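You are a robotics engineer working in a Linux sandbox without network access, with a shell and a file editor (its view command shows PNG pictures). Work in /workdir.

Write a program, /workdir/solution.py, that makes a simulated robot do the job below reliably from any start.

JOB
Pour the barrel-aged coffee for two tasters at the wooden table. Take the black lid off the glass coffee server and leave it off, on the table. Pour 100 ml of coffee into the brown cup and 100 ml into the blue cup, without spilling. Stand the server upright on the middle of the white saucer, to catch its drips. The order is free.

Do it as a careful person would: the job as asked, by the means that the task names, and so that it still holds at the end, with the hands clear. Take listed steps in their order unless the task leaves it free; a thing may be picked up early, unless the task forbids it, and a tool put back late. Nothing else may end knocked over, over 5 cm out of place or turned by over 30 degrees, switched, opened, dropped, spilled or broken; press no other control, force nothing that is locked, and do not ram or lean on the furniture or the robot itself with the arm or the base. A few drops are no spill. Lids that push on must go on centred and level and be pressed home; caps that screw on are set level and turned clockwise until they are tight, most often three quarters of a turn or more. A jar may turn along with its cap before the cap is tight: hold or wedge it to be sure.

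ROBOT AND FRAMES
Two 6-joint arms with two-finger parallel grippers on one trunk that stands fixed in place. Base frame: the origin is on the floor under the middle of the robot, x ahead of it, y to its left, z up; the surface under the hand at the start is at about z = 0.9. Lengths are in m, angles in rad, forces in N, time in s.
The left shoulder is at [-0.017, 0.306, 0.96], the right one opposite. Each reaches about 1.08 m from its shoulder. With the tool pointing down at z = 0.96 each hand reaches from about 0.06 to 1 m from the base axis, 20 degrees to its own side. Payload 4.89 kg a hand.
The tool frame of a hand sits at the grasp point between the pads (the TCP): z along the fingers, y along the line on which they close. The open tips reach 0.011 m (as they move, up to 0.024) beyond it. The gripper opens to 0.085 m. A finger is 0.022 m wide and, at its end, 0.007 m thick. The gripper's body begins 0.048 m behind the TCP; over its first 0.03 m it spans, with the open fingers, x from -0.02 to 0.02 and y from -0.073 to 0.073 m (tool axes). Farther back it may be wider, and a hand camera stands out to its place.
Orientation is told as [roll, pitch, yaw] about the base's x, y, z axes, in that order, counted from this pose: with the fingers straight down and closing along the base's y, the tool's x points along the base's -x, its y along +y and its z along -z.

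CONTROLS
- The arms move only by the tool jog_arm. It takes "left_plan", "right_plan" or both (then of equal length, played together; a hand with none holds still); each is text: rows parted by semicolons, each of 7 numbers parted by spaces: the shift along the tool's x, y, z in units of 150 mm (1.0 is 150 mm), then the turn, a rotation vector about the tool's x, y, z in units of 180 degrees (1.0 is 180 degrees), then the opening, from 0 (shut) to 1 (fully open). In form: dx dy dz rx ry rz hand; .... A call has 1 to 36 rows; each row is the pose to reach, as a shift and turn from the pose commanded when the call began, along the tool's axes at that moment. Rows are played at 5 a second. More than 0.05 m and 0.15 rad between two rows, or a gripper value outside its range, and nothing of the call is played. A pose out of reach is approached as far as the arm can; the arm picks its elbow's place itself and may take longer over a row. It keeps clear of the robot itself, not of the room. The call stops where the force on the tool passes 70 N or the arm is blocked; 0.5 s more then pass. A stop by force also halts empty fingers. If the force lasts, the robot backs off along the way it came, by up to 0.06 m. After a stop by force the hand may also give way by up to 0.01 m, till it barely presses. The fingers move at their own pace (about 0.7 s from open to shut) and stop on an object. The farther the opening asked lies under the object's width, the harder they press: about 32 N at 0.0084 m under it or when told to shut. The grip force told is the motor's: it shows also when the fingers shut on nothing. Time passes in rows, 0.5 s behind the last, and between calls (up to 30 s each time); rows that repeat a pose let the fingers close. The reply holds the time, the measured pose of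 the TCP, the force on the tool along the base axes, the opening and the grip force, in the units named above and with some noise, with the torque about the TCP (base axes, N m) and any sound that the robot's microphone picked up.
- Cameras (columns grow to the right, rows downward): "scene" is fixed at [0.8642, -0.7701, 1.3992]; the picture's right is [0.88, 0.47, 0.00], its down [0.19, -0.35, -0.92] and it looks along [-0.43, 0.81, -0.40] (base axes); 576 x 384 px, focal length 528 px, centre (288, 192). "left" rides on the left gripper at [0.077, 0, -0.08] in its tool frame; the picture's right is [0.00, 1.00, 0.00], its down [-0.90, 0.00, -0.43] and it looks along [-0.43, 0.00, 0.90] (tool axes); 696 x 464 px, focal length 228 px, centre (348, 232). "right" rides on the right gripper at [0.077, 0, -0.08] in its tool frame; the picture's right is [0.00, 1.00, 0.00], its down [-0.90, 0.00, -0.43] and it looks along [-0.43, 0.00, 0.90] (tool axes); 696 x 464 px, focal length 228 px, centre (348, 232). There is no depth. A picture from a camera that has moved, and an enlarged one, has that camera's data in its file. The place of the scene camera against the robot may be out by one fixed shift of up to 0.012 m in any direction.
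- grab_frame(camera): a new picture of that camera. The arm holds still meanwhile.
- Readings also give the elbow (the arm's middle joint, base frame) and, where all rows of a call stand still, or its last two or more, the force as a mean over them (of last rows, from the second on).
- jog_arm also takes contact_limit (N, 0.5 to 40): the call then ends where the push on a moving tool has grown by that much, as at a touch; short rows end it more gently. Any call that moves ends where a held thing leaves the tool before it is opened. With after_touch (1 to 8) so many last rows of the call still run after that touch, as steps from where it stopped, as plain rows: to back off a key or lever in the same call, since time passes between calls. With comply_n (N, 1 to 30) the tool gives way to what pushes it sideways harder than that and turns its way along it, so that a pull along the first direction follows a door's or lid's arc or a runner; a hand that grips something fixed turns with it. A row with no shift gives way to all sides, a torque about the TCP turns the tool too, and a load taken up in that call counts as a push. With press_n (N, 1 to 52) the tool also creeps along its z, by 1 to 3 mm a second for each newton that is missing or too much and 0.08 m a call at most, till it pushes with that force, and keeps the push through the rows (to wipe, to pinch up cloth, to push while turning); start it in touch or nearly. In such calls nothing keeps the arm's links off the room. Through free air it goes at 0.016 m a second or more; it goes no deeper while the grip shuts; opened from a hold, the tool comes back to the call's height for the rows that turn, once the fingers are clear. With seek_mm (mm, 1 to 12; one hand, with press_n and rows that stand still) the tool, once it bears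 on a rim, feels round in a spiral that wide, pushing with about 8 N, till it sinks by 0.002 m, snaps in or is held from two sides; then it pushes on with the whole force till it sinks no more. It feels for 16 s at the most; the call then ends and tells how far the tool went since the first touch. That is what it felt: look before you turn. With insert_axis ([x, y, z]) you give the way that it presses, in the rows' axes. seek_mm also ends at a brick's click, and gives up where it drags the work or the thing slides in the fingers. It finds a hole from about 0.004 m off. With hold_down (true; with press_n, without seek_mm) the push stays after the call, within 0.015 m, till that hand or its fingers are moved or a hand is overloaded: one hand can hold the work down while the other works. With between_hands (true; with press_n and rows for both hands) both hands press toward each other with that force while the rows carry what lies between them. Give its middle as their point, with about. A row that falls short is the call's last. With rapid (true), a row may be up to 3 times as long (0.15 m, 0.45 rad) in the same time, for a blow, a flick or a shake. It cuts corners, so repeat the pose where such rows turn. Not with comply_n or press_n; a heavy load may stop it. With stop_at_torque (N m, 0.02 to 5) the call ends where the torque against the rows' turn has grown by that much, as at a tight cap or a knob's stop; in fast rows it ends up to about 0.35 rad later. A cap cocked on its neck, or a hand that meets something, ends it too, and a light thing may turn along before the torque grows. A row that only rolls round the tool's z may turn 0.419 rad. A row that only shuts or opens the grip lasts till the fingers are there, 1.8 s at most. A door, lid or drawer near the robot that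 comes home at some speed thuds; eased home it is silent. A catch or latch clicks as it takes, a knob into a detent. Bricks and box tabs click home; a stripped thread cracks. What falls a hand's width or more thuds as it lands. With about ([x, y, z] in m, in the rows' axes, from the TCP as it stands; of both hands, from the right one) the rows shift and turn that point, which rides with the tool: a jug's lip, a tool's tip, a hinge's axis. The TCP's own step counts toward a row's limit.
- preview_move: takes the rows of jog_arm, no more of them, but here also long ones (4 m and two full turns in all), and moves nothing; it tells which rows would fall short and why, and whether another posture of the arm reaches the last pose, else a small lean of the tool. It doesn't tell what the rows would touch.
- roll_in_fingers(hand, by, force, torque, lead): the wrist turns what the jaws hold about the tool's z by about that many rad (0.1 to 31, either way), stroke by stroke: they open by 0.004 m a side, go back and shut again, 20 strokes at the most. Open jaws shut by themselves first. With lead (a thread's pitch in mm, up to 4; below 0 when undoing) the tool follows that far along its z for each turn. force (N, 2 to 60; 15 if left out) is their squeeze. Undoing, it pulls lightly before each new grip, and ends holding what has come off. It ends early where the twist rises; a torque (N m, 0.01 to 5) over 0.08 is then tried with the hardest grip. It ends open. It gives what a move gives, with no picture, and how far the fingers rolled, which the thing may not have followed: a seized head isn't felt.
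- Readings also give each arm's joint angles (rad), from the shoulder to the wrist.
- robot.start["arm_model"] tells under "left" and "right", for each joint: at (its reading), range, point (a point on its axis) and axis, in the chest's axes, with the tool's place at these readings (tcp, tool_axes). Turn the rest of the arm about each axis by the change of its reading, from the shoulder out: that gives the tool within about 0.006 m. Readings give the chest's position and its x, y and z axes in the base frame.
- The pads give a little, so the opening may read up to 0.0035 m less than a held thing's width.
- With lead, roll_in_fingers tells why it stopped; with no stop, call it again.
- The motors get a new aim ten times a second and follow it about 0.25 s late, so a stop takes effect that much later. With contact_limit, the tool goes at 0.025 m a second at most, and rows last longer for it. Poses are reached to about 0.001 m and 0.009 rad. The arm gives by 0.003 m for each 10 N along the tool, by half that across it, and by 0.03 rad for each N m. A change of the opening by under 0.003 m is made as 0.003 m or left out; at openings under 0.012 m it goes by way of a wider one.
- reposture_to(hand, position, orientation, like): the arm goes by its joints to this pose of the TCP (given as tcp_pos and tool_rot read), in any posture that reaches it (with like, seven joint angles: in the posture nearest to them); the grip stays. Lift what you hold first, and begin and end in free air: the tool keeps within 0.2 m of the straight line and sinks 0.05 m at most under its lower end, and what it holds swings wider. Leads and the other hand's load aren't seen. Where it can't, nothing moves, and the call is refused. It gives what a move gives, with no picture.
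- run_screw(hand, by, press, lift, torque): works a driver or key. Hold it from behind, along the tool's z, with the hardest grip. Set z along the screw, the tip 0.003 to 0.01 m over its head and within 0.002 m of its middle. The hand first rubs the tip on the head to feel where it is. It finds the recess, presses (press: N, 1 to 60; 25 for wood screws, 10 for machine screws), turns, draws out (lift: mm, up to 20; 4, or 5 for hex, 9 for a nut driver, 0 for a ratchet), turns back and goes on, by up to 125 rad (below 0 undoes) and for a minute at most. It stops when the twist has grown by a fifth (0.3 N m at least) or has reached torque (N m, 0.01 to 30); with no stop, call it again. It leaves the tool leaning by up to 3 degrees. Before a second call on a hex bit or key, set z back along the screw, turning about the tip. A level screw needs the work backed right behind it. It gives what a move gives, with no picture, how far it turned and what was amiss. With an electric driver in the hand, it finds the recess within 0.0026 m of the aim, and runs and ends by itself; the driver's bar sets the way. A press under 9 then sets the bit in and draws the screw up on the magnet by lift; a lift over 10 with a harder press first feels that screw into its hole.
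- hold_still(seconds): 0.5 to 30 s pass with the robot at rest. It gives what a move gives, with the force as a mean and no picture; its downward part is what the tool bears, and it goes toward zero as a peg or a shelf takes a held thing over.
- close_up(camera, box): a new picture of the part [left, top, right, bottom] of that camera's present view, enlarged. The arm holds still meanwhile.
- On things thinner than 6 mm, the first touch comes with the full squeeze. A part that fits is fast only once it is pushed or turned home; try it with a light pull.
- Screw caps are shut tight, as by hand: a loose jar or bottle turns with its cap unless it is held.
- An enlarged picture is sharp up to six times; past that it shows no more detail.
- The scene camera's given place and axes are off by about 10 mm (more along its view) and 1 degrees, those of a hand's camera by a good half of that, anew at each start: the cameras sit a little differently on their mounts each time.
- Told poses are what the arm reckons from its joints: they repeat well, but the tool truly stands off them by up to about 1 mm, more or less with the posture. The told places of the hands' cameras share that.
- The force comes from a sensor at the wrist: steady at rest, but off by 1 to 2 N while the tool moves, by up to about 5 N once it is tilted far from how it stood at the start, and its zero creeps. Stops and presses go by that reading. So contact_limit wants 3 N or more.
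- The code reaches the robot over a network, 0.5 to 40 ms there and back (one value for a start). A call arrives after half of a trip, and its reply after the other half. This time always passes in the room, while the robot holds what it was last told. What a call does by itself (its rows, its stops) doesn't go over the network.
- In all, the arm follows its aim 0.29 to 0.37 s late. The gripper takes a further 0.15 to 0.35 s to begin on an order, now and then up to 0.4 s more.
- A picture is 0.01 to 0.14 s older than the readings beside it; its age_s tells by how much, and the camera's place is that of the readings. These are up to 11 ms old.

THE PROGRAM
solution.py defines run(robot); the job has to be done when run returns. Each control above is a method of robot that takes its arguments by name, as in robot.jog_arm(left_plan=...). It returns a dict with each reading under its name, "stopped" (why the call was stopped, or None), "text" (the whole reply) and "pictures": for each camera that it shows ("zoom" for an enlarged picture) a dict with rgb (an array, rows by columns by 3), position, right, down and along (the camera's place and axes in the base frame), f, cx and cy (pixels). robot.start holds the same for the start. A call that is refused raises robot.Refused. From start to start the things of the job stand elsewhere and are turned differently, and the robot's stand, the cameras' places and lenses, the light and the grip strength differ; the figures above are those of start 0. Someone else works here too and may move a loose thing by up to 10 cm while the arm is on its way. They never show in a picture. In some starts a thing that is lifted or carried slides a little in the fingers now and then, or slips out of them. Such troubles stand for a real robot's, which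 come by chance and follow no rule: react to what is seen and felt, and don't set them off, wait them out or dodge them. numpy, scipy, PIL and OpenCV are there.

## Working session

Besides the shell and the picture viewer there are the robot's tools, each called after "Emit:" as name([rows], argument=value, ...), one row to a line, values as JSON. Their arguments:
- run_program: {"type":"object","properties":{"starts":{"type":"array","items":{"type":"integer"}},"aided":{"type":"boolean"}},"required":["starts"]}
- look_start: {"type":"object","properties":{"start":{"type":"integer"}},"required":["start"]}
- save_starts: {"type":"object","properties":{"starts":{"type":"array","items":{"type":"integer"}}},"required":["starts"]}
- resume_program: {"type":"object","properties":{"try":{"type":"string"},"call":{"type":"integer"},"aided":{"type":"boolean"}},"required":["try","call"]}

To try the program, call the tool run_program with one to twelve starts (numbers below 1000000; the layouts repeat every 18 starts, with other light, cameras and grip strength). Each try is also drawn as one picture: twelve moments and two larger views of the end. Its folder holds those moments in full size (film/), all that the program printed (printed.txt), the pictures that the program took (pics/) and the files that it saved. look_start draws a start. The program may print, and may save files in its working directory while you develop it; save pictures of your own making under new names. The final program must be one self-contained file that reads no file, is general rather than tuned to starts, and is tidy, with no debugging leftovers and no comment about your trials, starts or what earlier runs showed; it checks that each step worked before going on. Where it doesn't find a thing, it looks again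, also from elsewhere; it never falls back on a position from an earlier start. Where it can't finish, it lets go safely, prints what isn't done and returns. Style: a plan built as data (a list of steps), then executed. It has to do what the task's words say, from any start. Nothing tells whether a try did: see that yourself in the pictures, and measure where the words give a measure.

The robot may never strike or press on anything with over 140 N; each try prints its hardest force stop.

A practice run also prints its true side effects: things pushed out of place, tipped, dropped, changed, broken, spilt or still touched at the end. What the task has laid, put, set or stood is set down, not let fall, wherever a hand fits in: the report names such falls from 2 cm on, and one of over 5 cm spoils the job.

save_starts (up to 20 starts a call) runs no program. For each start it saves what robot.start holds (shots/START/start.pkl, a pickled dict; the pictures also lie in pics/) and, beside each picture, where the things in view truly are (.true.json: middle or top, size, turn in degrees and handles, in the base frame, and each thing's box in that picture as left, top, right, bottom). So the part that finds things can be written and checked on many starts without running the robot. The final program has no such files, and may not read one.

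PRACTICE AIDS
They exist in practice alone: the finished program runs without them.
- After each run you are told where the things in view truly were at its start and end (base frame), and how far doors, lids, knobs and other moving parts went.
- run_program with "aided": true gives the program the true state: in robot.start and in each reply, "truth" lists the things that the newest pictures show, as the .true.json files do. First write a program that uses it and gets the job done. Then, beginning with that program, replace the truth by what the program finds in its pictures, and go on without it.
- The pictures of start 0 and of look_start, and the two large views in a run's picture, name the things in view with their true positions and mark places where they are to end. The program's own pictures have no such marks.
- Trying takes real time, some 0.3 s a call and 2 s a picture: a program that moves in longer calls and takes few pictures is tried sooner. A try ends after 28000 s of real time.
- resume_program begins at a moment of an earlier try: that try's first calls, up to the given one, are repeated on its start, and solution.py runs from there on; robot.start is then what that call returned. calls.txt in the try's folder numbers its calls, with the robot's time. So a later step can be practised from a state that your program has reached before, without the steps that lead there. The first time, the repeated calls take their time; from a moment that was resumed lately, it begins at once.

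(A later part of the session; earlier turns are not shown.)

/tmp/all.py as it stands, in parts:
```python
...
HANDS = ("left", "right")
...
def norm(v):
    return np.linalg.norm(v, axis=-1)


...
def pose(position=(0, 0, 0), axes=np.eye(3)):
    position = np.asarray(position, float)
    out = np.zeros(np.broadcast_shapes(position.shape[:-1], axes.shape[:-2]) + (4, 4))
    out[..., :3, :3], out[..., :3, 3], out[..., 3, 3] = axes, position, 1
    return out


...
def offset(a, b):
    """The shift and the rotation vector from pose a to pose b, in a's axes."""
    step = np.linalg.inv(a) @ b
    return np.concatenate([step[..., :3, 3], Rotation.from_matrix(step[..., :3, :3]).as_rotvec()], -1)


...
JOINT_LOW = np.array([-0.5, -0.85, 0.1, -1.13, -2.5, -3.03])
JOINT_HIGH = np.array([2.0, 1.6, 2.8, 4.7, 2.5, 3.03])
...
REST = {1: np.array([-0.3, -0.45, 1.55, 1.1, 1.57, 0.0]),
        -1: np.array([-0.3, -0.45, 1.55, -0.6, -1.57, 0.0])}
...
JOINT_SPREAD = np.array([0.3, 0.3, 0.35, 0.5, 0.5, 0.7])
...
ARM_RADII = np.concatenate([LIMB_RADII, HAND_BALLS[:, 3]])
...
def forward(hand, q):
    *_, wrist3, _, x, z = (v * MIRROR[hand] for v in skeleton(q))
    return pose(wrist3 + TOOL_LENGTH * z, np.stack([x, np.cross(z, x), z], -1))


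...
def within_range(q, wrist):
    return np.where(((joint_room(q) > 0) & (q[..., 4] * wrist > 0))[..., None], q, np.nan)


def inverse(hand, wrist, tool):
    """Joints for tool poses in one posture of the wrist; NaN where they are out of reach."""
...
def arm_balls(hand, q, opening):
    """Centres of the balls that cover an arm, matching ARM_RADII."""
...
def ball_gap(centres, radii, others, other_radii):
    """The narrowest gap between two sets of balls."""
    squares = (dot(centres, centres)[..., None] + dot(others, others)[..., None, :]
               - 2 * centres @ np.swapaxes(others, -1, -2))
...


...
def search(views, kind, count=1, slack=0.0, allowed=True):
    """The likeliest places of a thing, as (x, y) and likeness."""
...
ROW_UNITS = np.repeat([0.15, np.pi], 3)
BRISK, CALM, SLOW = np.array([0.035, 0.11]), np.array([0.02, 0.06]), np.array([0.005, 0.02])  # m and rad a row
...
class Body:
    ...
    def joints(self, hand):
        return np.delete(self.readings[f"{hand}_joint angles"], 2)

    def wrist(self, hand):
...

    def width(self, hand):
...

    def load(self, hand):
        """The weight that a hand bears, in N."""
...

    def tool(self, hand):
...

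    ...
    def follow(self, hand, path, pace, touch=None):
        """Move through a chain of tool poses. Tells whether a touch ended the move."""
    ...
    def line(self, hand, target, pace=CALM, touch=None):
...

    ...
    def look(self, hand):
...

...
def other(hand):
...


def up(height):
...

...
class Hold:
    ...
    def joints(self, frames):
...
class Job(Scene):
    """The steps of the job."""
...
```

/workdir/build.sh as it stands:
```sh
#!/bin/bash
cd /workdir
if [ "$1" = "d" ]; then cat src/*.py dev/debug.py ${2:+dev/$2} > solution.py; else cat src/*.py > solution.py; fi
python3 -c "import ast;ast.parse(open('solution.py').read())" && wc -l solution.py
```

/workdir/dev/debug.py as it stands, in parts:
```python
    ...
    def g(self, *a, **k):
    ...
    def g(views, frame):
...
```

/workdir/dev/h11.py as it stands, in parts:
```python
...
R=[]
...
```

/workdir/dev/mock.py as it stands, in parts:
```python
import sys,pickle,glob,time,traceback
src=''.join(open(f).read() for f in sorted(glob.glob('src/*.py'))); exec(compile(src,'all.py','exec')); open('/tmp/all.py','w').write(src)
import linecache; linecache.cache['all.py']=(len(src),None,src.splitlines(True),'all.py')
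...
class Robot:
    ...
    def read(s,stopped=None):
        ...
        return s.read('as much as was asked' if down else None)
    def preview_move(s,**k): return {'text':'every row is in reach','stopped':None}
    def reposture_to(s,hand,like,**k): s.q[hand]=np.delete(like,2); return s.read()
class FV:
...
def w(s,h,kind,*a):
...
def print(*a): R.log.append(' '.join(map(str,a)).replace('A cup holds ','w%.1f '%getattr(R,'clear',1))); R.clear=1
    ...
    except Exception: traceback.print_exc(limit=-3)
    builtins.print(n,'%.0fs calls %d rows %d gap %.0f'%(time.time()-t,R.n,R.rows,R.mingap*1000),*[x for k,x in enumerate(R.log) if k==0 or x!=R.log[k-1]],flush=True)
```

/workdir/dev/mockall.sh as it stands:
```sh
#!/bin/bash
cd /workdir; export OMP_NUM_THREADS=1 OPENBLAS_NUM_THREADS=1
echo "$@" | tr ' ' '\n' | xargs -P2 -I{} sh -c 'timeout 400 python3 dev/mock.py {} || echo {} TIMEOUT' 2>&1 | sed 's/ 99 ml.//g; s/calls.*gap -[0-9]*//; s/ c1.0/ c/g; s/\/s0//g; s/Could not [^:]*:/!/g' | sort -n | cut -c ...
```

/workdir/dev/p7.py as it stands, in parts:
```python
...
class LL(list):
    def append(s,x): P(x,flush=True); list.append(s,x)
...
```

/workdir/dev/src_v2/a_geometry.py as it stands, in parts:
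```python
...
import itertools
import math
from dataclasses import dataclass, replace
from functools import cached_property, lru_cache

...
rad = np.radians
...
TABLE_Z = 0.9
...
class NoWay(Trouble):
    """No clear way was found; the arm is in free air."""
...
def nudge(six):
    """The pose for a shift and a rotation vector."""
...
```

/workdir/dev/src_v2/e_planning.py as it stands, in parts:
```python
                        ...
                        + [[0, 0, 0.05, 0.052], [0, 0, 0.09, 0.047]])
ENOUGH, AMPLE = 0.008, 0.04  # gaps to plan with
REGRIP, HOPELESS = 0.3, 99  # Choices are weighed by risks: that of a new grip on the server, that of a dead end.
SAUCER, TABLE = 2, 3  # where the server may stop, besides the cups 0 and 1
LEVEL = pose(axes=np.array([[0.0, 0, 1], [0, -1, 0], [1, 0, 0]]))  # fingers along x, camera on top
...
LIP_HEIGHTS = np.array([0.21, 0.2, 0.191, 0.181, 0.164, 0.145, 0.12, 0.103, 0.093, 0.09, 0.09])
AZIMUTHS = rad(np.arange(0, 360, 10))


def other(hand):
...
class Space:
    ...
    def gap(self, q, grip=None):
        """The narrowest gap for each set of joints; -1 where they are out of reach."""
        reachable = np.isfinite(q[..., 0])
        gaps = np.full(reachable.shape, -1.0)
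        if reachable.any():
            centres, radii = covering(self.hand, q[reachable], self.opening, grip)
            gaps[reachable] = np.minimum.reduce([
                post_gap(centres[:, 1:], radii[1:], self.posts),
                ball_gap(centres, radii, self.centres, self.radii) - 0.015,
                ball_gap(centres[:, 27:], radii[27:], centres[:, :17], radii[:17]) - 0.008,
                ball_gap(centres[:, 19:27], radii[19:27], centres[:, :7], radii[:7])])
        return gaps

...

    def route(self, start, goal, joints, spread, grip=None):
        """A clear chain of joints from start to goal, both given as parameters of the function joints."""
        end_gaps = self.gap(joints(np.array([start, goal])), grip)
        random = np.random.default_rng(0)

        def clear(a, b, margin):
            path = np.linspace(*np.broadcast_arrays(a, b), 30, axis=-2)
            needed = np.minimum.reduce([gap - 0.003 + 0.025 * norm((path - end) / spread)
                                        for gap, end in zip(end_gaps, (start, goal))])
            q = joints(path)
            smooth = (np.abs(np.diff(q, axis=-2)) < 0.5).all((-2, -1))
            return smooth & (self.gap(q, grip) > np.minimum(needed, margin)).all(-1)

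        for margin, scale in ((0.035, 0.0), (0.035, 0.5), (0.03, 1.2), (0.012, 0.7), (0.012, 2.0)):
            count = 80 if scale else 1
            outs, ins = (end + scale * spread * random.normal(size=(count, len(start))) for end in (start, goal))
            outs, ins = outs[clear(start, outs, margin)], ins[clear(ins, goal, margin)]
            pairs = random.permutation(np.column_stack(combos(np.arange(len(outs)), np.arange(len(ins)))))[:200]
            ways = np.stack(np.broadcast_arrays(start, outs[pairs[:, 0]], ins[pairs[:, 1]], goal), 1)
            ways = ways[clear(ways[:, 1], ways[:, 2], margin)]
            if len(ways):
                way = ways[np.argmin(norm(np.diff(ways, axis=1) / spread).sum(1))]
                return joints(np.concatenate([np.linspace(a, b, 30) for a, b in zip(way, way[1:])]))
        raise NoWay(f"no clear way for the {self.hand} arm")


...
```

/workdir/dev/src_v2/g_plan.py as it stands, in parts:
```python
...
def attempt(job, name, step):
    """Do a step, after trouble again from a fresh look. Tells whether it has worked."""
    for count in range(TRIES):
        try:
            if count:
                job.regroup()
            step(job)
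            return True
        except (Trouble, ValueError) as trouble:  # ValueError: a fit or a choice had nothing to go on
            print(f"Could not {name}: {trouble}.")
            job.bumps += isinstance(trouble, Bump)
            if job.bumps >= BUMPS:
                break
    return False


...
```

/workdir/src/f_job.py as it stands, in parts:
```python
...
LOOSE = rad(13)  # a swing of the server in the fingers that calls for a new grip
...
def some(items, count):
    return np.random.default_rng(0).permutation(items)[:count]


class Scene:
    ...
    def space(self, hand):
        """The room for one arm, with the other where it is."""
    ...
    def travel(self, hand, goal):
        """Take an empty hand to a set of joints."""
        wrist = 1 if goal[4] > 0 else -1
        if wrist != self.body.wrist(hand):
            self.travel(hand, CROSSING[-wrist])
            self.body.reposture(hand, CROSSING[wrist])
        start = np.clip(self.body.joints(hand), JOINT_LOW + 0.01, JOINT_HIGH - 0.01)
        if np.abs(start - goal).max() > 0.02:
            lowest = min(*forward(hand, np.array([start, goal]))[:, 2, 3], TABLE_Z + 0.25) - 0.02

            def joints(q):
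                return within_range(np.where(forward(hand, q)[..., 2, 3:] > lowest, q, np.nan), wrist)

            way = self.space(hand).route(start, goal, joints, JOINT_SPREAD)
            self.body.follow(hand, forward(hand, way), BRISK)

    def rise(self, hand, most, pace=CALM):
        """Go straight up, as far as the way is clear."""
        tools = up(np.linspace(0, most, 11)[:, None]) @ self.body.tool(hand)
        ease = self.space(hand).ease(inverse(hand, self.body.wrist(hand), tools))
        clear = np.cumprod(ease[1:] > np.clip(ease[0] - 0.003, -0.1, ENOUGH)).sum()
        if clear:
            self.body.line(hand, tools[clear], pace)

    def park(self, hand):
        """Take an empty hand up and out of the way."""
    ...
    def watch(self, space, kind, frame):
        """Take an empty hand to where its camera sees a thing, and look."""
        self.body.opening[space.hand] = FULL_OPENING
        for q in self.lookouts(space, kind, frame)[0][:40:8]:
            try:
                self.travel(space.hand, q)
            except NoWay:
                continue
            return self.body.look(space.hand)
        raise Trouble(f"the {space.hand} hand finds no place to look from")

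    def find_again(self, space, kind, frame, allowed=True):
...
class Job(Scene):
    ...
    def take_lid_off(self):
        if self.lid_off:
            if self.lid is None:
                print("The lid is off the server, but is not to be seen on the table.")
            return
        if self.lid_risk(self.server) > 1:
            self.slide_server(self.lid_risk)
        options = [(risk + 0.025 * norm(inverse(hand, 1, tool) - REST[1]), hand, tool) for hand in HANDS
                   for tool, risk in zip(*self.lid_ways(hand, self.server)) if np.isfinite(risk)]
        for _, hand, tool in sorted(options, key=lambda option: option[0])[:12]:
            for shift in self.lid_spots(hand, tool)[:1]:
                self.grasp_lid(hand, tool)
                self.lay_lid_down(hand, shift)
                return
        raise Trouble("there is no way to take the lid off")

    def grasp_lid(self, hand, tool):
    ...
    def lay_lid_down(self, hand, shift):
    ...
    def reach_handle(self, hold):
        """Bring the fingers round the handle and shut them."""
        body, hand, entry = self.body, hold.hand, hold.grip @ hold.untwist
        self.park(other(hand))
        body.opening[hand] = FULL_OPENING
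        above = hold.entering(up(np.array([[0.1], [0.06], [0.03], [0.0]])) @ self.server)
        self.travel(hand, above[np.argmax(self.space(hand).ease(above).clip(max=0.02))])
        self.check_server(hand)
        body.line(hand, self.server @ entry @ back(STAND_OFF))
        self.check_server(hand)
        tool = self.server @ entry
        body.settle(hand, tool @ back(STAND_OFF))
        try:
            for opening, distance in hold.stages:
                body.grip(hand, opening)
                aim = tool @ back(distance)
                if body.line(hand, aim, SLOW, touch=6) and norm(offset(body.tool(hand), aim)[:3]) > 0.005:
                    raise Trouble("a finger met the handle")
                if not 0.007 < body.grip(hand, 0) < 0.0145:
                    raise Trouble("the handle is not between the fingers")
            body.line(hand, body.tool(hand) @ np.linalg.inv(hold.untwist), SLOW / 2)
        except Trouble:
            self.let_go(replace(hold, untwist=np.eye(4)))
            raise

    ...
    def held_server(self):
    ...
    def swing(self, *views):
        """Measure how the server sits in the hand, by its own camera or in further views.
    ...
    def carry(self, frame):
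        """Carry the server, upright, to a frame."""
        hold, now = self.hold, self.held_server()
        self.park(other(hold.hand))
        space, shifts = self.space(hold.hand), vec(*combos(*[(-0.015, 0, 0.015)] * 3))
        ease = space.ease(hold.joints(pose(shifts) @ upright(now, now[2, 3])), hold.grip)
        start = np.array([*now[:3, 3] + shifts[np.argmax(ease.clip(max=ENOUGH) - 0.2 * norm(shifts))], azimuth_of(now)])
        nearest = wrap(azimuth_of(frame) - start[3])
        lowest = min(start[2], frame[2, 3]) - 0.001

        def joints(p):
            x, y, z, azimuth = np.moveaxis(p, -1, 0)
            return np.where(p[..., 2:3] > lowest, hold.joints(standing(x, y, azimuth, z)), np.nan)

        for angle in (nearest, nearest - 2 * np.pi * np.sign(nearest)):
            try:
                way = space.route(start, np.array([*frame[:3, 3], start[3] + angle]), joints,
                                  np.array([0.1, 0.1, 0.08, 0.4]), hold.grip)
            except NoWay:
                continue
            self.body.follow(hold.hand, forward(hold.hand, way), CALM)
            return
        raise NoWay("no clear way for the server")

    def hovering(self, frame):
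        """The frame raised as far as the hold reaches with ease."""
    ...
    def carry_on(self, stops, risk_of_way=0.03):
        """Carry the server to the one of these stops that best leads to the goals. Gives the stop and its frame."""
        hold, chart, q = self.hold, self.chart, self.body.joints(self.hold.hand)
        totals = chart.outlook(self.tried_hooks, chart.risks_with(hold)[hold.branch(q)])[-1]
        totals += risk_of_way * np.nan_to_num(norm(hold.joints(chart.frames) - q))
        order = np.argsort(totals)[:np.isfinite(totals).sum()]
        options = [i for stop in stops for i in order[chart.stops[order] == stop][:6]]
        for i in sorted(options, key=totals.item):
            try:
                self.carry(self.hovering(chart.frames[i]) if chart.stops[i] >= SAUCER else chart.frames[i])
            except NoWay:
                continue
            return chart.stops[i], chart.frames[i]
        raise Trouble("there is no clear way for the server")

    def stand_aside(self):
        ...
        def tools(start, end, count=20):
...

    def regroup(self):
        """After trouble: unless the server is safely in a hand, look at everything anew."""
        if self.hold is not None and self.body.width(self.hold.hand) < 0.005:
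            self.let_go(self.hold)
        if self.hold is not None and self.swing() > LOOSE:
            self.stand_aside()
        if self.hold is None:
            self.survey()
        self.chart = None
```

View /workdir/runs/061_start1025/film.png

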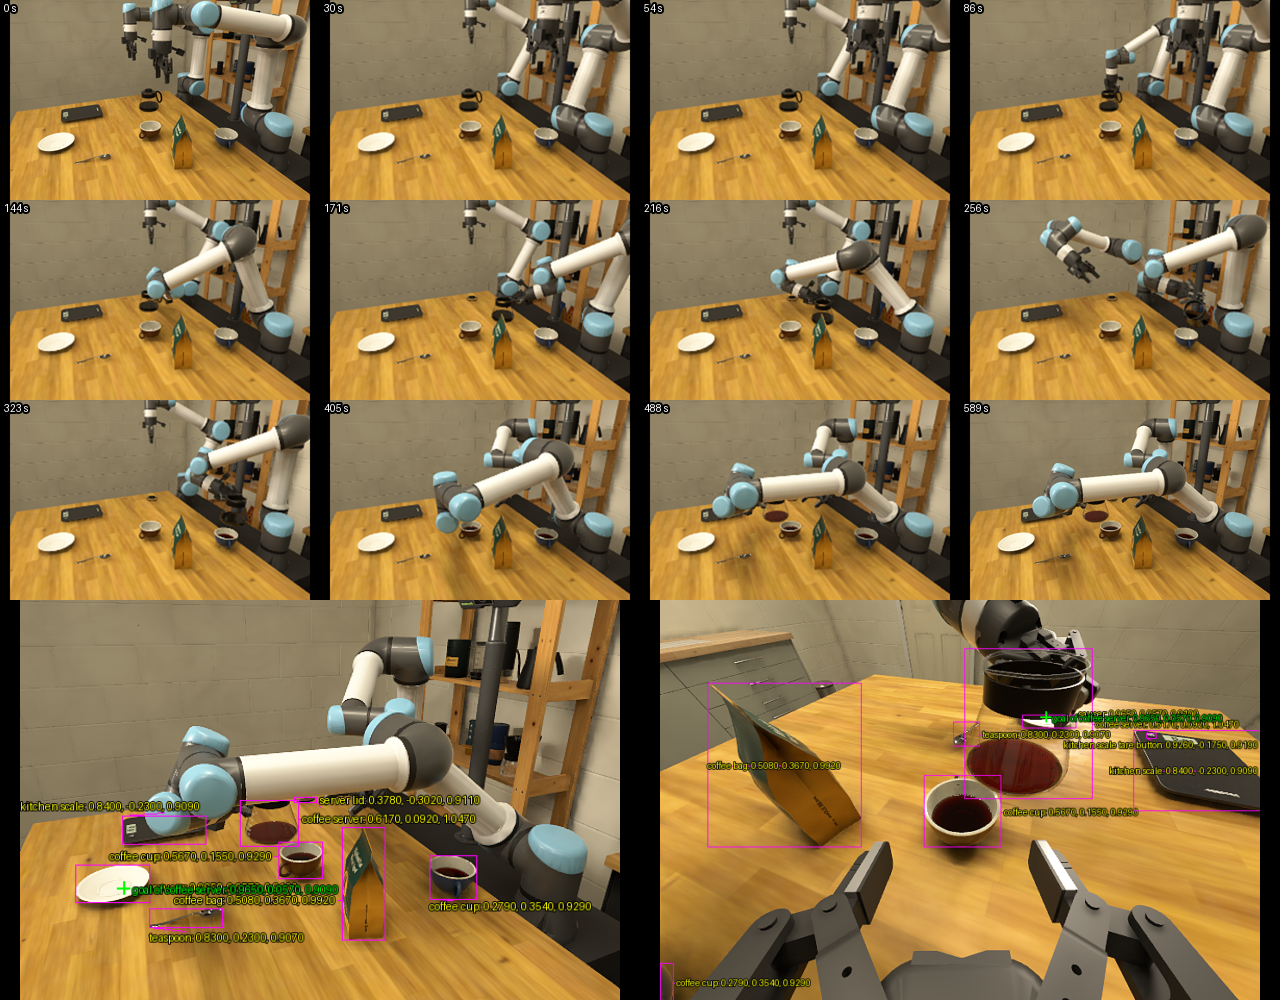

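```bash
cd /workdir && ls runs/061_start1025 | head; ls runs/061_start1025/pics | tail -40 | tr '\n' ' '; wc -l runs/061_start1025/calls.txt; tail -60 runs/061_start1025/calls.txt | cut -c1-220
```

```text
calls.txt
film
film.png
pics
printed.txt
solution.py
277_zoom.json 277_zoom.png 280_left.json 280_left.png 287_left.json 287_left.png 288_left.json 288_left.png 296_left.json 296_left.png 297_left.json 297_left.png 304_left.json 304_left.png 305_left.json 305_left.png 313_left.json 313_left.png 314_left.json 314_left.png 321_left.json 321_left.png 322_left.json 322_left.png 330_left.json 330_left.png 331_left.json 331_left.png 345_left.json 345_left.png 352_left.json 352_left.png 360_left.json 360_left.png 367_left.json 367_left.png 374_left.json 374_left.png 382_left.json 382_left.png 349 runs/061_start1025/calls.txt
290 488.9 s preview_move
291 489.0 s preview_move
292 489.0 s preview_move
293 489.0 s preview_move
294 489.0 s grab_frame
295 500.5 s grab_frame
296 501.4 s preview_move
297 501.4 s preview_move
298 501.4 s preview_move
299 501.5 s preview_move
300 501.5 s preview_move
301 501.5 s preview_move
302 514.5 s preview_move
303 514.6 s preview_move
304 514.6 s preview_move
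305 514.6 s preview_move
306 514.6 s preview_move
307 514.6 s preview_move
308 514.6 s grab_frame
309 528.3 s preview_move
310 528.3 s preview_move
311 528.3 s preview_move
312 528.4 s preview_move
313 528.4 s preview_move
314 528.4 s preview_move
315 528.4 s grab_frame
316 542.0 s preview_move
317 542.1 s preview_move
318 542.1 s preview_move
319 542.1 s preview_move
320 542.1 s preview_move
321 542.1 s preview_move
322 542.1 s grab_frame
323 551.5 s preview_move
324 551.5 s preview_move
325 551.5 s preview_move
326 551.5 s preview_move
327 551.6 s preview_move
328 551.6 s preview_move
329 551.6 s grab_frame
330 565.7 s preview_move
331 565.7 s preview_move
332 565.7 s preview_move
333 565.8 s preview_move
334 565.8 s preview_move
335 565.8 s preview_move
336 565.8 s grab_frame
337 576.8 s preview_move
338 576.8 s preview_move
339 576.8 s preview_move
340 576.8 s preview_move
341 576.9 s preview_move
342 576.9 s preview_move
343 576.9 s grab_frame
344 589.4 s preview_move
345 589.4 s preview_move
346 589.4 s preview_move
347 589.5 s preview_move
348 589.5 s preview_move
349 589.5 s preview_move
```

```bash
cd /workdir && sed -n 205,290p runs/061_start1025/calls.txt | cut -c1-200 | awk '{printf "%s | ", $0} END {print ""}'; ls dev/y*.py; cat dev/y43.py; sed -n 80,100p dev/debug.py
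```

```text
205 338.4 s jog_arm | 206 340.1 s reposture_to | 207 341.2 s preview_move | 208 347.4 s jog_arm | 209 347.4 s grab_frame | 210 347.5 s grab_frame | 211 348.6 s close_up | 212 348.7 s preview_move | 213 356.1 s jog_arm | 214 356.1 s close_up | 215 356.2 s preview_move | 216 359.4 s jog_arm | 217 359.5 s close_up | 218 364.5 s hold_still | 219 364.5 s close_up | 220 364.6 s preview_move | 221 367.9 s jog_arm | 222 367.9 s close_up | 223 372.9 s hold_still | 224 373.0 s close_up | 225 373.0 s preview_move | 226 376.3 s jog_arm | 227 376.3 s close_up | 228 381.4 s hold_still | 229 381.4 s close_up | 230 381.4 s preview_move | 231 384.7 s jog_arm | 232 384.7 s close_up | 233 389.8 s hold_still | 234 389.8 s close_up | 235 389.9 s preview_move | 236 392.5 s jog_arm | 237 392.5 s close_up | 238 397.6 s hold_still | 239 397.6 s close_up | 240 397.6 s preview_move | 241 400.1 s jog_arm | 242 400.1 s close_up | 243 405.2 s hold_still | 244 405.2 s close_up | 245 405.3 s preview_move | 246 411.7 s jog_arm | 247 411.7 s grab_frame | 248 412.5 s preview_move | 249 412.6 s preview_move | 250 412.6 s preview_move | 251 412.6 s preview_move | 252 412.6 s preview_move | 253 412.6 s preview_move | 254 412.6 s grab_frame | 255 427.9 s grab_frame | 256 428.9 s preview_move | 257 428.9 s preview_move | 258 428.9 s preview_move | 259 428.9 s preview_move | 260 428.9 s preview_move | 261 428.9 s preview_move | 262 429.0 s grab_frame | 263 444.4 s grab_frame | 264 445.0 s preview_move | 265 445.1 s preview_move | 266 445.1 s preview_move | 267 445.1 s preview_move | 268 445.1 s preview_move | 269 445.1 s preview_move | 270 445.1 s grab_frame | 271 459.1 s grab_frame | 272 460.0 s preview_move | 273 460.0 s preview_move | 274 460.0 s preview_move | 275 460.0 s preview_move | 276 460.0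 s preview_move | 277 460.0 s preview_move | 278 460.0 s grab_frame | 279 474.1 s grab_frame | 280 475.0 s preview_move | 281 475.0 s preview_move | 282 475.0 s preview_move | 283 475.0 s preview_move | 284 475.0 s preview_move | 285 475.0 s preview_move | 286 475.1 s grab_frame | 287 488.1 s grab_frame | 288 488.9 s preview_move | 289 488.9 s preview_move | 290 488.9 s preview_move | 
dev/y1.py
dev/y2.py
dev/y20.py
dev/y21.py
dev/y22.py
dev/y3.py
dev/y30.py
dev/y31.py
dev/y32.py
dev/y33.py
dev/y34.py
dev/y4.py
dev/y40.py
dev/y41.py
dev/y42.py
dev/y43.py
def run(robot):
    print(robot.start['right_tcp_pos'], robot.start['right_gripper_width'], robot.start['time'])
    robot.grab_frame(camera='right')
for _n in 'identify watch'.split(): _wrap(Scene, _n)
for _n in 'grasp_lid lay_lid_down reach_handle let_go pick_up_server slide_server carry lower'.split(): _wrap(Job, _n)
_grip = Body.grip
def _grip2(self, hand, opening):
    w = _grip(self, hand, opening); _log('grip', hand, opening, '->', w, self.readings[hand + '_tcp_pos'], self.readings[hand + '_contact_force']); return w
Body.grip = _grip2
_search = search
def search(views, kind, *a, **k):
    r = _search(views, kind, *a, **k); len(views) > 5 or _log('search', kind, [(xy.round(3).tolist(), round(float(s), 2)) for xy, s in r])
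    if len(views) == 1: _dump('search' + kind, views[0], kind=kind)
    return r
_sw = Job.swing
def _sw2(self, *v):
    r = _sw(self, *v); _log('swing %.1f' % np.degrees(r), 'lean', np.degrees(offset(np.eye(4), self.lean)[3:5]).round(1), 'total', (offset(HOOKED, np.linalg.inv(self.hook.grip @ np.linalg.inv(self.hold.grip)) @ HOOKED) * ([-1000] * 3 + [-57.3] * 3)).round(1)); return r
Job.swing = _sw2
```

```bash
cd /workdir && cat > dev/y50.py <<'EOF'
def run(robot):
    j = Job(robot); b = j.body
    for h in HANDS: print(h, b.joints(h), b.tool(h)[:3, 3], b.width(h))
    hand = 'right'
    def pv(path, tag):
        steps = offset(b.tool(hand), path)
        rows = np.column_stack([steps / ROW_UNITS, np.full(len(steps), 1.0)])
        r = robot.preview_move(right_plan=';'.join(' '.join(f'{v:.5f}' for v in row) for row in rows))
        print(tag, r['text'][:400])
    T = b.tool(hand)
    pv(up(np.linspace(0, 0.2, 9)[:, None]) @ T, 'up')
    pv(T[None], 'stay')
    q = b.joints(hand); w = b.wrist(hand)
    pv(forward(hand, np.linspace(q, REST[w], 20)), 'rest')
    for d in (X, -X, Y, -Y, -Z): pv(pose(np.linspace(0, 0.05, 3)[:, None] * d) @ T, str(d))
EOF
./build.sh d y50.py
```

```text
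1716 solution.py
```

Emit:
resume_program(try="061_start1025", call=247)

```text
start 1025: the program ran to its end; ended at 412 s after 8 calls; force stops 0; side effects: server is still touched; picture: runs/062_start1025/film.png
truly, at the start (base frame, m): coffee server middle [0.442, -0.155, 0.96], turned -13.0 degrees; coffee cup middle [0.279, 0.354, 0.929], turned -116.0 degrees; coffee cup middle [0.567, 0.155, 0.929], turned -154.0 degrees; saucer middle [0.965, 0.057, 0.91], turned -44.0 degrees; server lid middle [0.453, -0.158, 1.017], turned -13.0 degrees; coffee bag middle [0.508, 0.367, 0.992], turned 71.0 degrees; teaspoon middle [0.83, 0.23, 0.907], turned 174.0 degrees; kitchen scale middle [0.84, -0.23, 0.909], turned 90.0 degrees
truly, at the end (base frame, m): coffee server middle [0.617, 0.092, 1.047], turned 138.0 degrees; coffee cup middle [0.279, 0.354, 0.929], turned -116.0 degrees; coffee cup middle [0.567, 0.155, 0.929], turned -154.0 degrees; saucer middle [0.965, 0.057, 0.91], turned -44.0 degrees; coffee bag middle [0.508, 0.367, 0.992], turned 71.0 degrees; teaspoon middle [0.83, 0.23, 0.907], turned 174.0 degrees; kitchen scale middle [0.84, -0.23, 0.909], turned 90.0 degrees; kitchen scale tare button middle [0.926, -0.175, 0.919], slid to -0.0 (shut 0.0, open 0.002); server lid middle [0.378, -0.302, 0.911], turned -13.0 degrees
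truly, parts that move: kitchen scale tare button slides from 0 (shut) to 2 (open) mm: -0 at the start, -0 to -0 on the way, -0 at the end
left [0.066 0.894 0.677 0.456 0.665 0.178] [0.671 0.055 1.071] 0.0104
right [ 0.934  0.333  1.607 -0.066 -2.11   0.237] [0.439 0.109 1.041] 0.0853
up right hand would fall short: row 5, 6, 7, 8, 9 (row 5: the arm would meet the other arm; short by 0.005 m and 0.0 rad; no clear posture reaches the last pose from here; it does with the tool turned by [0.087, 0.035, 0.244] rad about the base axes)
stay every row is in reach
rest every row is in reach
[1. 0. 0.] every row is in reach
[-1. -0. -0.] every row is in reach
[0. 1. 0.] every row is in reach
[-0. -1. -0.] every row is in reach
[-0. -0. -1.] every row is in reach
```

```bash
cd /workdir && export OMP_NUM_THREADS=1 OPENBLAS_NUM_THREADS=1 && cat > dev/z9.py <<'EOF'
import sys
sys.argv=sys.argv[:1]
exec(open('dev/mock.py').read())
P=builtins.print
ql=np.array([0.066,0.894,0.677,0.456,0.665,0.178]); qr=np.array([0.934,0.333,1.607,-0.066,-2.11,0.237])
cl=arm_balls('left',ql,0.01)
T=forward('right',qr)
for h in np.arange(0,0.21,0.025):
    q=inverse('right',-1,up(h)@T); c=arm_balls('right',q,0.085)
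    d=norm(c[:,None]-cl[None])-ARM_RADII[:,None]-ARM_RADII[None]
    i,k=np.unravel_index(np.argmin(d),d.shape); P('%.3f gap %.0f mm right ball %d left ball %d'%(h,d.min()*1000,i,k),q,c[i],cl[k])
EOF
python3 dev/z9.py; grep -h "PREVIEW" runs/0[3-6]*/log.txt | cut -c1-260 | sed 's/^\[[0-9]* [0-9]*s\] //' | cut -c1-170 | sort | uniq -c | sort -rn | head -30
```

```text
0.000 gap 98 mm right ball 35 left ball 4 [ 0.93  0.33  1.61 -0.07 -2.11  0.24] [0.37 0.14 1.06] [0.27 0.27 1.14]
0.025 gap 83 mm right ball 35 left ball 5 [ 0.93  0.31  1.57 -0.13 -2.11  0.24] [0.37 0.14 1.09] [0.33 0.26 1.18]
0.050 gap 70 mm right ball 35 left ball 5 [ 0.93  0.3   1.52 -0.19 -2.11  0.24] [0.37 0.14 1.11] [0.33 0.26 1.18]
0.075 gap 60 mm right ball 35 left ball 5 [ 0.93  0.28  1.47 -0.25 -2.11  0.24] [0.37 0.14 1.14] [0.33 0.26 1.18]
0.100 gap 54 mm right ball 37 left ball 9 [ 0.93  0.28  1.42 -0.31 -2.11  0.24] [0.39 0.15 1.15] [0.38 0.26 1.23]
0.125 gap 42 mm right ball 37 left ball 9 [ 0.93  0.27  1.36 -0.37 -2.11  0.24] [0.39 0.15 1.18] [0.38 0.26 1.23]
0.150 gap 34 mm right ball 37 left ball 9 [ 0.93  0.27  1.3  -0.44 -2.11  0.24] [0.39 0.15 1.2 ] [0.38 0.26 1.23]
0.175 gap 31 mm right ball 37 left ball 9 [ 0.93  0.27  1.24 -0.5  -2.11  0.24] [0.39 0.15 1.23] [0.38 0.26 1.23]
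0.200 gap 35 mm right ball 37 left ball 9 [ 0.93  0.28  1.16 -0.57 -2.11  0.24] [0.39 0.15 1.25] [0.38 0.26 1.23]
```

```bash
cd /workdir && cat > dev/y51.py <<'EOF'
def run(robot):
    import re, json
    j = Job(robot); b = j.body; rng = np.random.default_rng(1); out = []
    for hand in ('right', 'left'):
        qo = b.joints(other(hand)); co = arm_balls(other(hand), qo, b.width(other(hand)))
        q0 = b.joints(hand); w = b.wrist(hand); n = 0
        for _ in range(20000):
            q1 = q0 + rng.normal(size=6) * np.array([0.3, 0.3, 0.4, 0.6, 0.6, 0.8])
            Q = within_range(np.linspace(q0, q1, 37)[1:], w)
            if np.isnan(Q).any(): continue
            C = arm_balls(hand, Q, b.width(hand)); g = ball_gap(C, ARM_RADII, co, ARM_RADII)
            if g.min() > 0.0 or g[0] < 0.03 or np.argmax(g < 0) < 15: continue
            steps = offset(b.tool(hand), forward(hand, Q))
            rows = np.column_stack([steps / ROW_UNITS, np.full(len(steps), b.width(hand) / 0.0853).clip(0, 1)])
            try: t = robot.preview_move(**{hand + '_plan': ';'.join(' '.join(f'{v:.5f}' for v in row) for row in rows)})['text']
            except robot.Refused as e: continue
            m = re.search(r'\(row (\d+): ([^;]*);', t)
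            out.append(dict(hand=hand, qo=qo.tolist(), wo=b.width(other(hand)), w=b.width(hand), Q=Q.tolist(), row=int(m.group(1)) if m else None, why=m.group(2) if m else t[:80])); n += 1
            if n >= 130: break
    json.dump(out, open('probe.json', 'w'))
EOF
./build.sh d y51.py
```

```text
1721 solution.py
```

Emit:
resume_program(try="061_start1025", call=247)

```text
start 1025: the program ran to its end; ended at 417 s after 260 calls; force stops 0; side effects: server is still touched; picture: runs/063_start1025/film.png
truly, at the start (base frame, m): coffee server middle [0.442, -0.155, 0.96], turned -13.0 degrees; coffee cup middle [0.279, 0.354, 0.929], turned -116.0 degrees; coffee cup middle [0.567, 0.155, 0.929], turned -154.0 degrees; saucer middle [0.965, 0.057, 0.91], turned -44.0 degrees; server lid middle [0.453, -0.158, 1.017], turned -13.0 degrees; coffee bag middle [0.508, 0.367, 0.992], turned 71.0 degrees; teaspoon middle [0.83, 0.23, 0.907], turned 174.0 degrees; kitchen scale middle [0.84, -0.23, 0.909], turned 90.0 degrees
truly, at the end (base frame, m): coffee server middle [0.617, 0.092, 1.047], turned 138.0 degrees; coffee cup middle [0.279, 0.354, 0.929], turned -116.0 degrees; coffee cup middle [0.567, 0.155, 0.929], turned -154.0 degrees; saucer middle [0.965, 0.057, 0.91], turned -44.0 degrees; coffee bag middle [0.508, 0.367, 0.992], turned 71.0 degrees; teaspoon middle [0.83, 0.23, 0.907], turned 174.0 degrees; kitchen scale middle [0.84, -0.23, 0.909], turned 90.0 degrees; kitchen scale tare button middle [0.926, -0.175, 0.919], slid to -0.0 (shut 0.0, open 0.002); server lid middle [0.378, -0.302, 0.911], turned -13.0 degrees
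truly, parts that move: kitchen scale tare button slides from 0 (shut) to 2 (open) mm: -0 at the start, -0 to -0 on the way, -0 at the end
```

```bash
cd /workdir && export OMP_NUM_THREADS=1 OPENBLAS_NUM_THREADS=1 && cat > dev/z10.py <<'EOF'
import sys,json,collections
args=sys.argv[1:]; sys.argv=sys.argv[:1]
exec(open('dev/mock.py').read())
P=builtins.print
rows=[]
for f in args:
  for d in json.load(open(f)):
    h=d['hand']; Q=np.array(d['Q']); co=arm_balls(other(h),np.array(d['qo']),d['wo'])
    if d['row'] is None: rows.append(('none',0,0,0)); continue
    c=arm_balls(h,Q[d['row']-1],d['w']); D=norm(c[:,None]-co[None])-ARM_RADII[:,None]-ARM_RADII[None]
    i,k=np.unravel_index(np.argmin(D),D.shape); rows.append((d['why'],D.min()*1000,i,k))
P(collections.Counter(r[0] for r in rows))
def part(i): return 'upper' if i<7 else 'elbow' if i<10 else 'fore' if i<19 else 'wrist' if i<25 else 'flange' if i<29 else 'cam' if i<31 else 'palm' if i<34 else 'knuck' if i<36 else 'finger'
G=collections.defaultdict(list)
for why,g,i,k in rows:
    if 'other arm' in why: G[tuple(sorted((part(i),part(k))))].append(g)
for k,v in sorted(G.items()): P(k,len(v),np.percentile(v,[0,25,50,75,100]).round())
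EOF
python3 dev/z10.py runs/063_start1025/probe.json
```

```text
Counter({'the arm would meet the other arm': 234, 'none': 26})
('cam', 'elbow') 58 [18. 22. 26. 35. 45.]
('cam', 'palm') 1 [-41. -41. -41. -41. -41.]
('cam', 'upper') 21 [-26.   5.  19.  30.  39.]
('elbow', 'knuck') 2 [42. 43. 44. 45. 47.]
('elbow', 'wrist') 33 [44. 47. 49. 52. 56.]
('finger', 'finger') 7 [-25.  21.  29.  37.  50.]
('finger', 'fore') 5 [-11. -10.  -6.   1.   3.]
('finger', 'knuck') 1 [1. 1. 1. 1. 1.]
('finger', 'palm') 2 [27. 29. 30. 31. 32.]
('finger', 'upper') 29 [-16. -12.  -7.  -2.  39.]
('flange', 'knuck') 1 [-40. -40. -40. -40. -40.]
('knuck', 'upper') 66 [-9. 24. 34. 37. 46.]
('upper', 'wrist') 8 [-6. -6. -4. 36. 40.]
```

```bash
cd /workdir && rm -rf dev/src_v3 && cp -r src dev/src_v3 && cat dev/ed.py && python3 - <<'EOF'
import re
def sub(f,a,b):
    s=open(f).read(); assert s.count(a)==1,(f,a,s.count(a)); open(f,'w').write(s.replace(a,b))
A,E,F='src/a_geometry.py','src/e_planning.py','src/f_job.py'
sub(A,"import math\nfrom dataclasses","import math\nfrom contextlib import suppress\nfrom dataclasses")
sub(E,"ENOUGH, AMPLE = 0.008, 0.04  # gaps to plan with\n","ENOUGH, AMPLE = 0.008, 0.04  # gaps to plan with\nARMS_APART = 0.04  # on top of these: the robot keeps its arms well clear of each other\n")
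sub(E,"AZIMUTHS = rad(np.arange(0, 360, 10))\n","AZIMUTHS = rad(np.arange(0, 360, 10))\nRANDOM = np.random.default_rng(0)\n")
sub(E,"self.centres, self.radii) - 0.015,","self.centres, self.radii) - ARMS_APART,")
sub(E,'''    def route(self, start, goal, joints, spread, grip=None):
        """A clear chain of joints from start to goal, both given as parameters of the function joints."""
        end_gaps = self.gap(joints(np.array([start, goal])), grip)
        random = np.random.default_rng(0)
''','''    def route(self, start, goal, joints, spread, grip=None, detour=0):
        """A clear chain of joints from start to goal, both given as parameters of the function joints.

        The greater detour is, the more of the directest ways are passed over."""
        end_gaps = self.gap(joints(np.array([start, goal])), grip)
''')
sub(E,"(0.012, 0.7), (0.012, 2.0)):","(0.012, 0.7), (0.012, 2.0))[detour:]:")
sub(E,"spread * random.normal(","spread * RANDOM.normal(")
sub(E,"pairs = random.permutation(","pairs = RANDOM.permutation(")
sub(F,"    return np.random.default_rng(0).permutation(items)[:count]","    return RANDOM.permutation(items)[:count]")
sub(F,'''        start = np.clip(self.body.joints(hand), JOINT_LOW + 0.01, JOINT_HIGH - 0.01)
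        if np.abs(start - goal).max() > 0.02:
            lowest = min(*forward(hand, np.array([start, goal]))[:, 2, 3], TABLE_Z + 0.25) - 0.02

            def joints(q):
                return within_range(np.where(forward(hand, q)[..., 2, 3:] > lowest, q, np.nan), wrist)

            way = self.space(hand).route(start, goal, joints, JOINT_SPREAD)
            self.body.follow(hand, forward(hand, way), BRISK)
''','''        lowest = min(self.body.tool(hand)[2, 3], forward(hand, goal)[2, 3], TABLE_Z + 0.25) - 0.02

        def joints(q):
            return within_range(np.where(forward(hand, q)[..., 2, 3:] > lowest, q, np.nan), wrist)

        for detour in range(4):
            start = np.clip(self.body.joints(hand), JOINT_LOW + 0.01, JOINT_HIGH - 0.01)
            if np.abs(start - goal).max() < 0.02:
                return
            way = self.space(hand).route(start, goal, joints, JOINT_SPREAD, detour=detour)
            with suppress(NoWay):
                self.body.follow(hand, forward(hand, way), BRISK)
                return
        raise NoWay(f"the {hand} arm would fall short on every way")
''')
sub(F,'''        if clear:
            self.body.line(hand, tools[clear], pace)
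''','''        if clear:
            with suppress(NoWay):
                self.body.line(hand, tools[clear], pace)
''')
sub(F,'''            try:
                self.travel(space.hand, q)
            except NoWay:
                continue
            return self.body.look(space.hand)
''','''            with suppress(NoWay):
                self.travel(space.hand, q)
                return self.body.look(space.hand)
''')
sub(F,'''                self.grasp_lid(hand, tool)
                self.lay_lid_down(hand, shift)
''','''                try:
                    self.park(other(hand))
                    self.grasp_lid(hand, tool)
                except NoWay:
                    continue
                self.lay_lid_down(hand, shift)
''')
sub(F,'''        hold, now = self.hold, self.held_server()
        self.park(other(hold.hand))
''','''        hold, now = self.hold, self.held_server()
        with suppress(NoWay):
            self.park(other(hold.hand))
''')
sub(F,'''            try:
                self.carry(self.hovering(chart.frames[i]) if chart.stops[i] >= SAUCER else chart.frames[i])
            except NoWay:
                continue
            return chart.stops[i], chart.frames[i]
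''','''            with suppress(NoWay):
                self.carry(self.hovering(chart.frames[i]) if chart.stops[i] >= SAUCER else chart.frames[i])
                return chart.stops[i], chart.frames[i]
''')
sub(F,'''    def regroup(self):
        """After trouble: unless the server is safely in a hand, look at everything anew."""
''','''    def regroup(self, afresh):
        """After trouble: look at everything anew, unless the server is safely in a hand and may stay there."""
''')
sub(F,"        if self.hold is not None and self.swing() > LOOSE:\n","        if self.hold is not None and (afresh or self.swing() > LOOSE):\n")
sub('src/g_plan.py',"job.regroup()","job.regroup(afresh=count % 3 == 0)")
# mock: a robot that refuses moves where the arms come close
sub('dev/mock.py',"    def preview_move(s,**k): return {'text':'every row is in reach','stopped':None}\n",'''    def preview_move(s,left_plan=None,right_plan=None):
        h='left' if left_plan else 'right'; rows=np.array([[float(a) for a in r.split()] for r in (left_plan or right_plan).split(';')])
        Q=inverse(h,np.sign(s.q[h][4]),np.array([forward(h,s.q[h])@nudge(r[:6]*ROW_UNITS) for r in rows])); Q=Q[np.isfinite(Q[:,0])]
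        g=ball_gap(arm_balls(h,Q,s.w[h]),ARM_RADII,arm_balls(other(h),s.q[other(h)],s.w[other(h)]),ARM_RADII).min(initial=1); s.arms=min(getattr(s,'arms',1),g)
        if g<float(os.environ.get('APART',0.05)) or RNG.random()<float(os.environ.get('REFUSE',0)):
            s.log.append('REF:%s:%.0f'%([f.name for f in traceback.extract_stack() if f.name not in ('call','jog','follow','preview_move','line','shift')][-1],g*1000)); return {'text':'would fall short','stopped':None}
        return {'text':'every row is in reach','stopped':None}
''')
sub('dev/mock.py',"R.mingap*1000),","R.mingap*1000),'arms %.0f'%(R.arms*1000),")
EOF
./build.sh && python3 dev/lint.py; dev/mockall.sh $(seq 0 17)
```

```text
def sub(f,*pairs):
    s=open(f).read()
    for a,b in zip(pairs[::2],pairs[1::2]):
        assert a in s,(f,a); s=s.replace(a,b)
    open(f,'w').write(s)
def cut(f,a,b,new):
    s=open(f).read(); i=s.index(a); j=s.index(b,i); open(f,'w').write(s[:i]+new+s[j:])
1618 solution.py
unused def run
Still running in the background as job /tmp/bash_jobs.1000/01364e92b55d (pid 14708).
```

```bash
cat /tmp/bash_jobs.1000/01364e92b55d/stdout | tail -18
```

```text
0 65s  arms 96 L-1/-1/p16/s6 (0.86,-0.05,80) R-1/-1/p16/s6 c w1.0 HIGH25 c w1.0 s0.6 (0.72,0.10,130) Done.
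1 51s  arms 135 R-1/+1/p8/s6 c w1.0 c w1.0 s0.7 (0.37,-0.05,-70) Done.
2 83s  arms 97 R-1/+1/p16/s6 c w1.0 c w1.0 (0.70,-0.21,-100) L-1/+1/p8/s6 s0.5 (1.03,0.16,-110) Done.
3 55s  arms 79 R+1/+1/p23/s6 (0.34,-0.13,80) L+1/+1/p23/s6 c w1.0 HIGH70 c w1.0 s0.7 (0.94,0.06,180) Done.
4 81s  arms 116 R-1/+1/p16 c w1.0 c w1.0 s0.7 (0.83,0.12,-50) Done.
5 81s  arms 100 R+1/-1/p23/s6 c w1.0 c w1.0 s0.6 (1.00,0.08,160) Done.
6 88s  arms 122 L-1/+1/p16/s6 (0.78,-0.13,-100) R-1/+1/p16/s6 c w1.0 c w1.0 s0.5 (0.97,-0.02,-80) Done.
7 54s  arms 128 L+1/-1/p23/s12 (0.34,0.15,-40) R-1/+1/p8/s6 c w1.0 c w1.0 s0.6 (0.39,-0.08,-80) Done.
8 92s  arms 122 R+1/-1/p16/s6 c w1.0 c w1.0 (0.38,-0.13,-80) R-1/+1/p16/s6 s0.5 (0.98,-0.04,-80) Done.
9 101s  arms 101 R+1/+1/p16/s6 (0.42,-0.25,100) R-1/-1/p16/s6 c w1.0 c w1.0 s0.6 (0.80,-0.02,130) Done.
10 105s  arms 95 R+1/-1/p16/s6 (0.34,-0.09,-80) R-1/+1/p8/s6 c w1.0 c w1.0 s0.5 (0.94,0.07,-60) Done.
11 35s  arms 124 pinch left R-1/+1/p8 HIGH70 c w1.0 (0.70,-0.17,-40) R+1/+1/p16/s12 HIGH70 c w1.0 s0.7 (0.40,0.02,50) Done.
12 68s  arms 127 R-1/+1/p16/s6 c w1.0 c w1.0 s0.6 (0.86,-0.05,-60) Done.
13 98s  arms 99 L+1/-1/p23/s12 (0.46,-0.05,-40) R-1/+1/p16/s6 c w1.0 c w1.0 (0.38,0.19,0) L+1/+1/p30/s12 s0.7 (1.06,0.11,-170) Done.
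14 73s  arms 84 L-1/+1/p23/s6 (0.66,-0.13,-100) R-1/+1/p16/s6 c w1.0 c w1.0 s0.7 (0.28,-0.07,-70) Done.
15 100s  arms 114 L-1/+1/p16/s6 c w1.0 HIGH25 c w1.0 s0.6 (0.77,0.00,-90) Done.
16 106s  arms 104 R-1/-1/p8 HIGH25 c w1.0 c w1.0 s0.6 (0.96,0.06,130) Done.
17 81s  arms 88 L-1/+1/p23/s12 (0.78,-0.05,-100) R-1/+1/p8/s6 c w1.0 HIGH25 c w1.0 s0.5 (0.96,0.06,-70) Done.
```

```bash
cd /workdir && export OMP_NUM_THREADS=1 OPENBLAS_NUM_THREADS=1 && sed "s#glob.glob('src/\*.py')#glob.glob('dev/src_v3/*.py')#" dev/mock.py > dev/mock_old.py && (for a in "13 17" "3 11"; do python3 dev/mock_old.py $a & done; wait) | sed 's/ 99 ml.//g; s/calls.*gap -[0-9]*//; s/ c1.0/ c/g' | cut -c1-300; (NOISE=1 python3 dev/mock.py 13 & NOISE=2 python3 dev/mock.py 13; wait) | sed 's/ 99 ml.//g; s/calls.*gap -[0-9]*//; s/ c1.0/ c/g' | cut -c1-300
```

```text
3 76s  arms 26 R+1/+1/p23/s0 HIGH25 c w0.9 (0.42,-0.17,100) R-1/-1/p8/s6 REF:carry:26 NOWAY(0.27,0.35,170) REF:carry:44 NOWAY(0.27,0.33,180) REF:carry:33 NOWAY(0.27,0.33,180) (0.42,-0.17,100) R-1/-1/p16/s6 REF:carry:29 NOWAY(0.27,0.36,160) REF:carry:48 NOWAY(0.27,0.33,180) (0.42,-0.17,100) R-1/-1/p8
13 93s  arms 77 L+1/-1/p23/s12 (0.50,-0.05,-40) R-1/+1/p16/s6 c w1.0 c w1.0 (0.38,0.19,0) L+1/+1/p30/s12 s0.7 (1.06,0.11,-170) Done.
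11 46s  arms 106 pinch left R-1/+1/p8/s0 HIGH70 c w1.0 (0.70,-0.17,-40) R+1/+1/p16/s12 HIGH70 c w1.0 s0.7 (0.40,0.02,50) Done.
17 76s  arms 54 L-1/+1/p23/s12 (0.78,-0.05,-100) R-1/+1/p8/s6 c w1.0 HIGH45 c w1.0 s0.5 (0.96,0.06,-80) Done.
13 104s  arms 124 L+1/-1/p23/s12 (0.46,-0.05,-40) R-1/+1/p16/s6 c w1.0 c w1.0 (0.34,0.27,0) L+1/+1/p30/s12 s0.7 (1.06,0.11,-170) Done.
13 106s  arms 130 L+1/-1/p23/s12 (0.38,-0.09,-40) R+1/-1/p16/s6 c w1.0 (0.42,-0.05,-80) R-1/+1/p16/s6 c w1.0 (0.78,0.03,-100) L-1/+1/p0/s18 s0.5 (1.06,0.11,-150) Done.
```

```bash
cd /workdir && sed -i 's/cut -c1-300/cut -c1-${W:-300}/' dev/mockall.sh && (W=520 REFUSE=0.04 dev/mockall.sh 1 3 7 11 12 17; echo; W=520 APART=0.11 dev/mockall.sh 3 14 17 0)
```

```text
1 67s  arms 135 REF:travel:411 REF:travel:419 REF:grasp_lid:439 R-1/+1/p8/s6 c w1.0 c w1.0 s0.7 (0.37,-0.05,-70) Done.
3 74s  arms 91 REF:travel:411 REF:travel:419 REF:grasp_lid:413 R+1/+1/p23/s6 (0.34,-0.17,100) L+1/+1/p23/s6 c w1.0 HIGH70 c w1.0 s0.7 (0.94,0.06,180) Done.
7 67s  arms 128 REF:travel:411 REF:travel:419 REF:grasp_lid:432 L+1/-1/p23/s12 (0.30,0.07,-40) R-1/+1/p8/s6 c w1.0 c w1.0 s0.6 (0.39,-0.08,-80) Done.
11 59s  arms 67 REF:travel:411 REF:travel:419 REF:grasp_lid:438 pinch left R-1/+1/p8 HIGH70 c w1.0 NOWAY(0.82,-0.05,-100) (0.82,-0.09,-100) L-1/+1/p16/s6 (0.30,-0.21,180) R+1/+1/p16/s12 REF:rise:172 HIGH70 c w1.0 s0.7 (0.40,0.02,50) REF:let_go:183 ! the right arm would fall short. REF:rise:298 Done.
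12 70s  arms 127 REF:travel:411 REF:travel:419 REF:grasp_lid:343 R-1/+1/p16/s6 c w1.0 c w1.0 s0.6 (0.86,-0.05,-60) Done.
17 70s  arms 77 REF:travel:411 REF:travel:419 REF:grasp_lid:416 R+1/+1/p23 (0.70,0.03,-20) R-1/+1/p8/s6 c w1.0 HIGH25 c w1.0 s0.5 (0.96,0.06,-70) Done.

0 162s  arms 72 L-1/-1/p16/s6 (0.86,-0.05,80) R-1/-1/p16/s6 REF:travel:101 REF:travel:85 REF:travel:101 c REF:pour:108 ! the right arm would fall short. REF:travel:93 REF:travel:101 REF:travel:107 REF:travel:87 REF:travel:105 REF:travel:87 REF:travel:85 REF:travel:72 REF:travel:85 c w0.7 HIGH25 c w1.0 REF:travel:109 s0.6 (0.72,0.10,130) Done.
3 72s  arms 76 R+1/+1/p23/s6 (0.34,-0.13,80) L+1/+1/p23/s6 REF:travel:79 REF:travel:76 c w1.0 HIGH70 REF:travel:104 c w1.0 s0.7 (0.94,0.06,180) Done.
14 129s  arms 71 L-1/+1/p23/s6 (0.66,-0.13,-100) REF:rise:84 REF:travel:89 REF:travel:103 REF:travel:86 REF:travel:71 ! the left arm would fall short on every way. REF:rise:84 REF:travel:97 REF:travel:108 REF:travel:110 R-1/+1/p16/s6 c w1.0 c w1.0 s0.7 (0.28,-0.07,-70) Done.
17 86s  arms 75 L-1/+1/p23/s12 (0.78,-0.05,-100) R-1/+1/p8/s6 c w1.0 REF:carry:105 NOWAY(0.34,0.31,-30) REF:travel:88 REF:travel:80 UNREACH:find_again,w,watch,travel,follow[ 0.81 -0.71  1.24  0.84  1.4  -0.38] c w1.0 REF:travel:96 REF:travel:75 REF:travel:109 s0.5 (0.96,0.06,-70) Done.
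```

```bash
cd /workdir && ./build.sh d
```

```text
1712 solution.py
```

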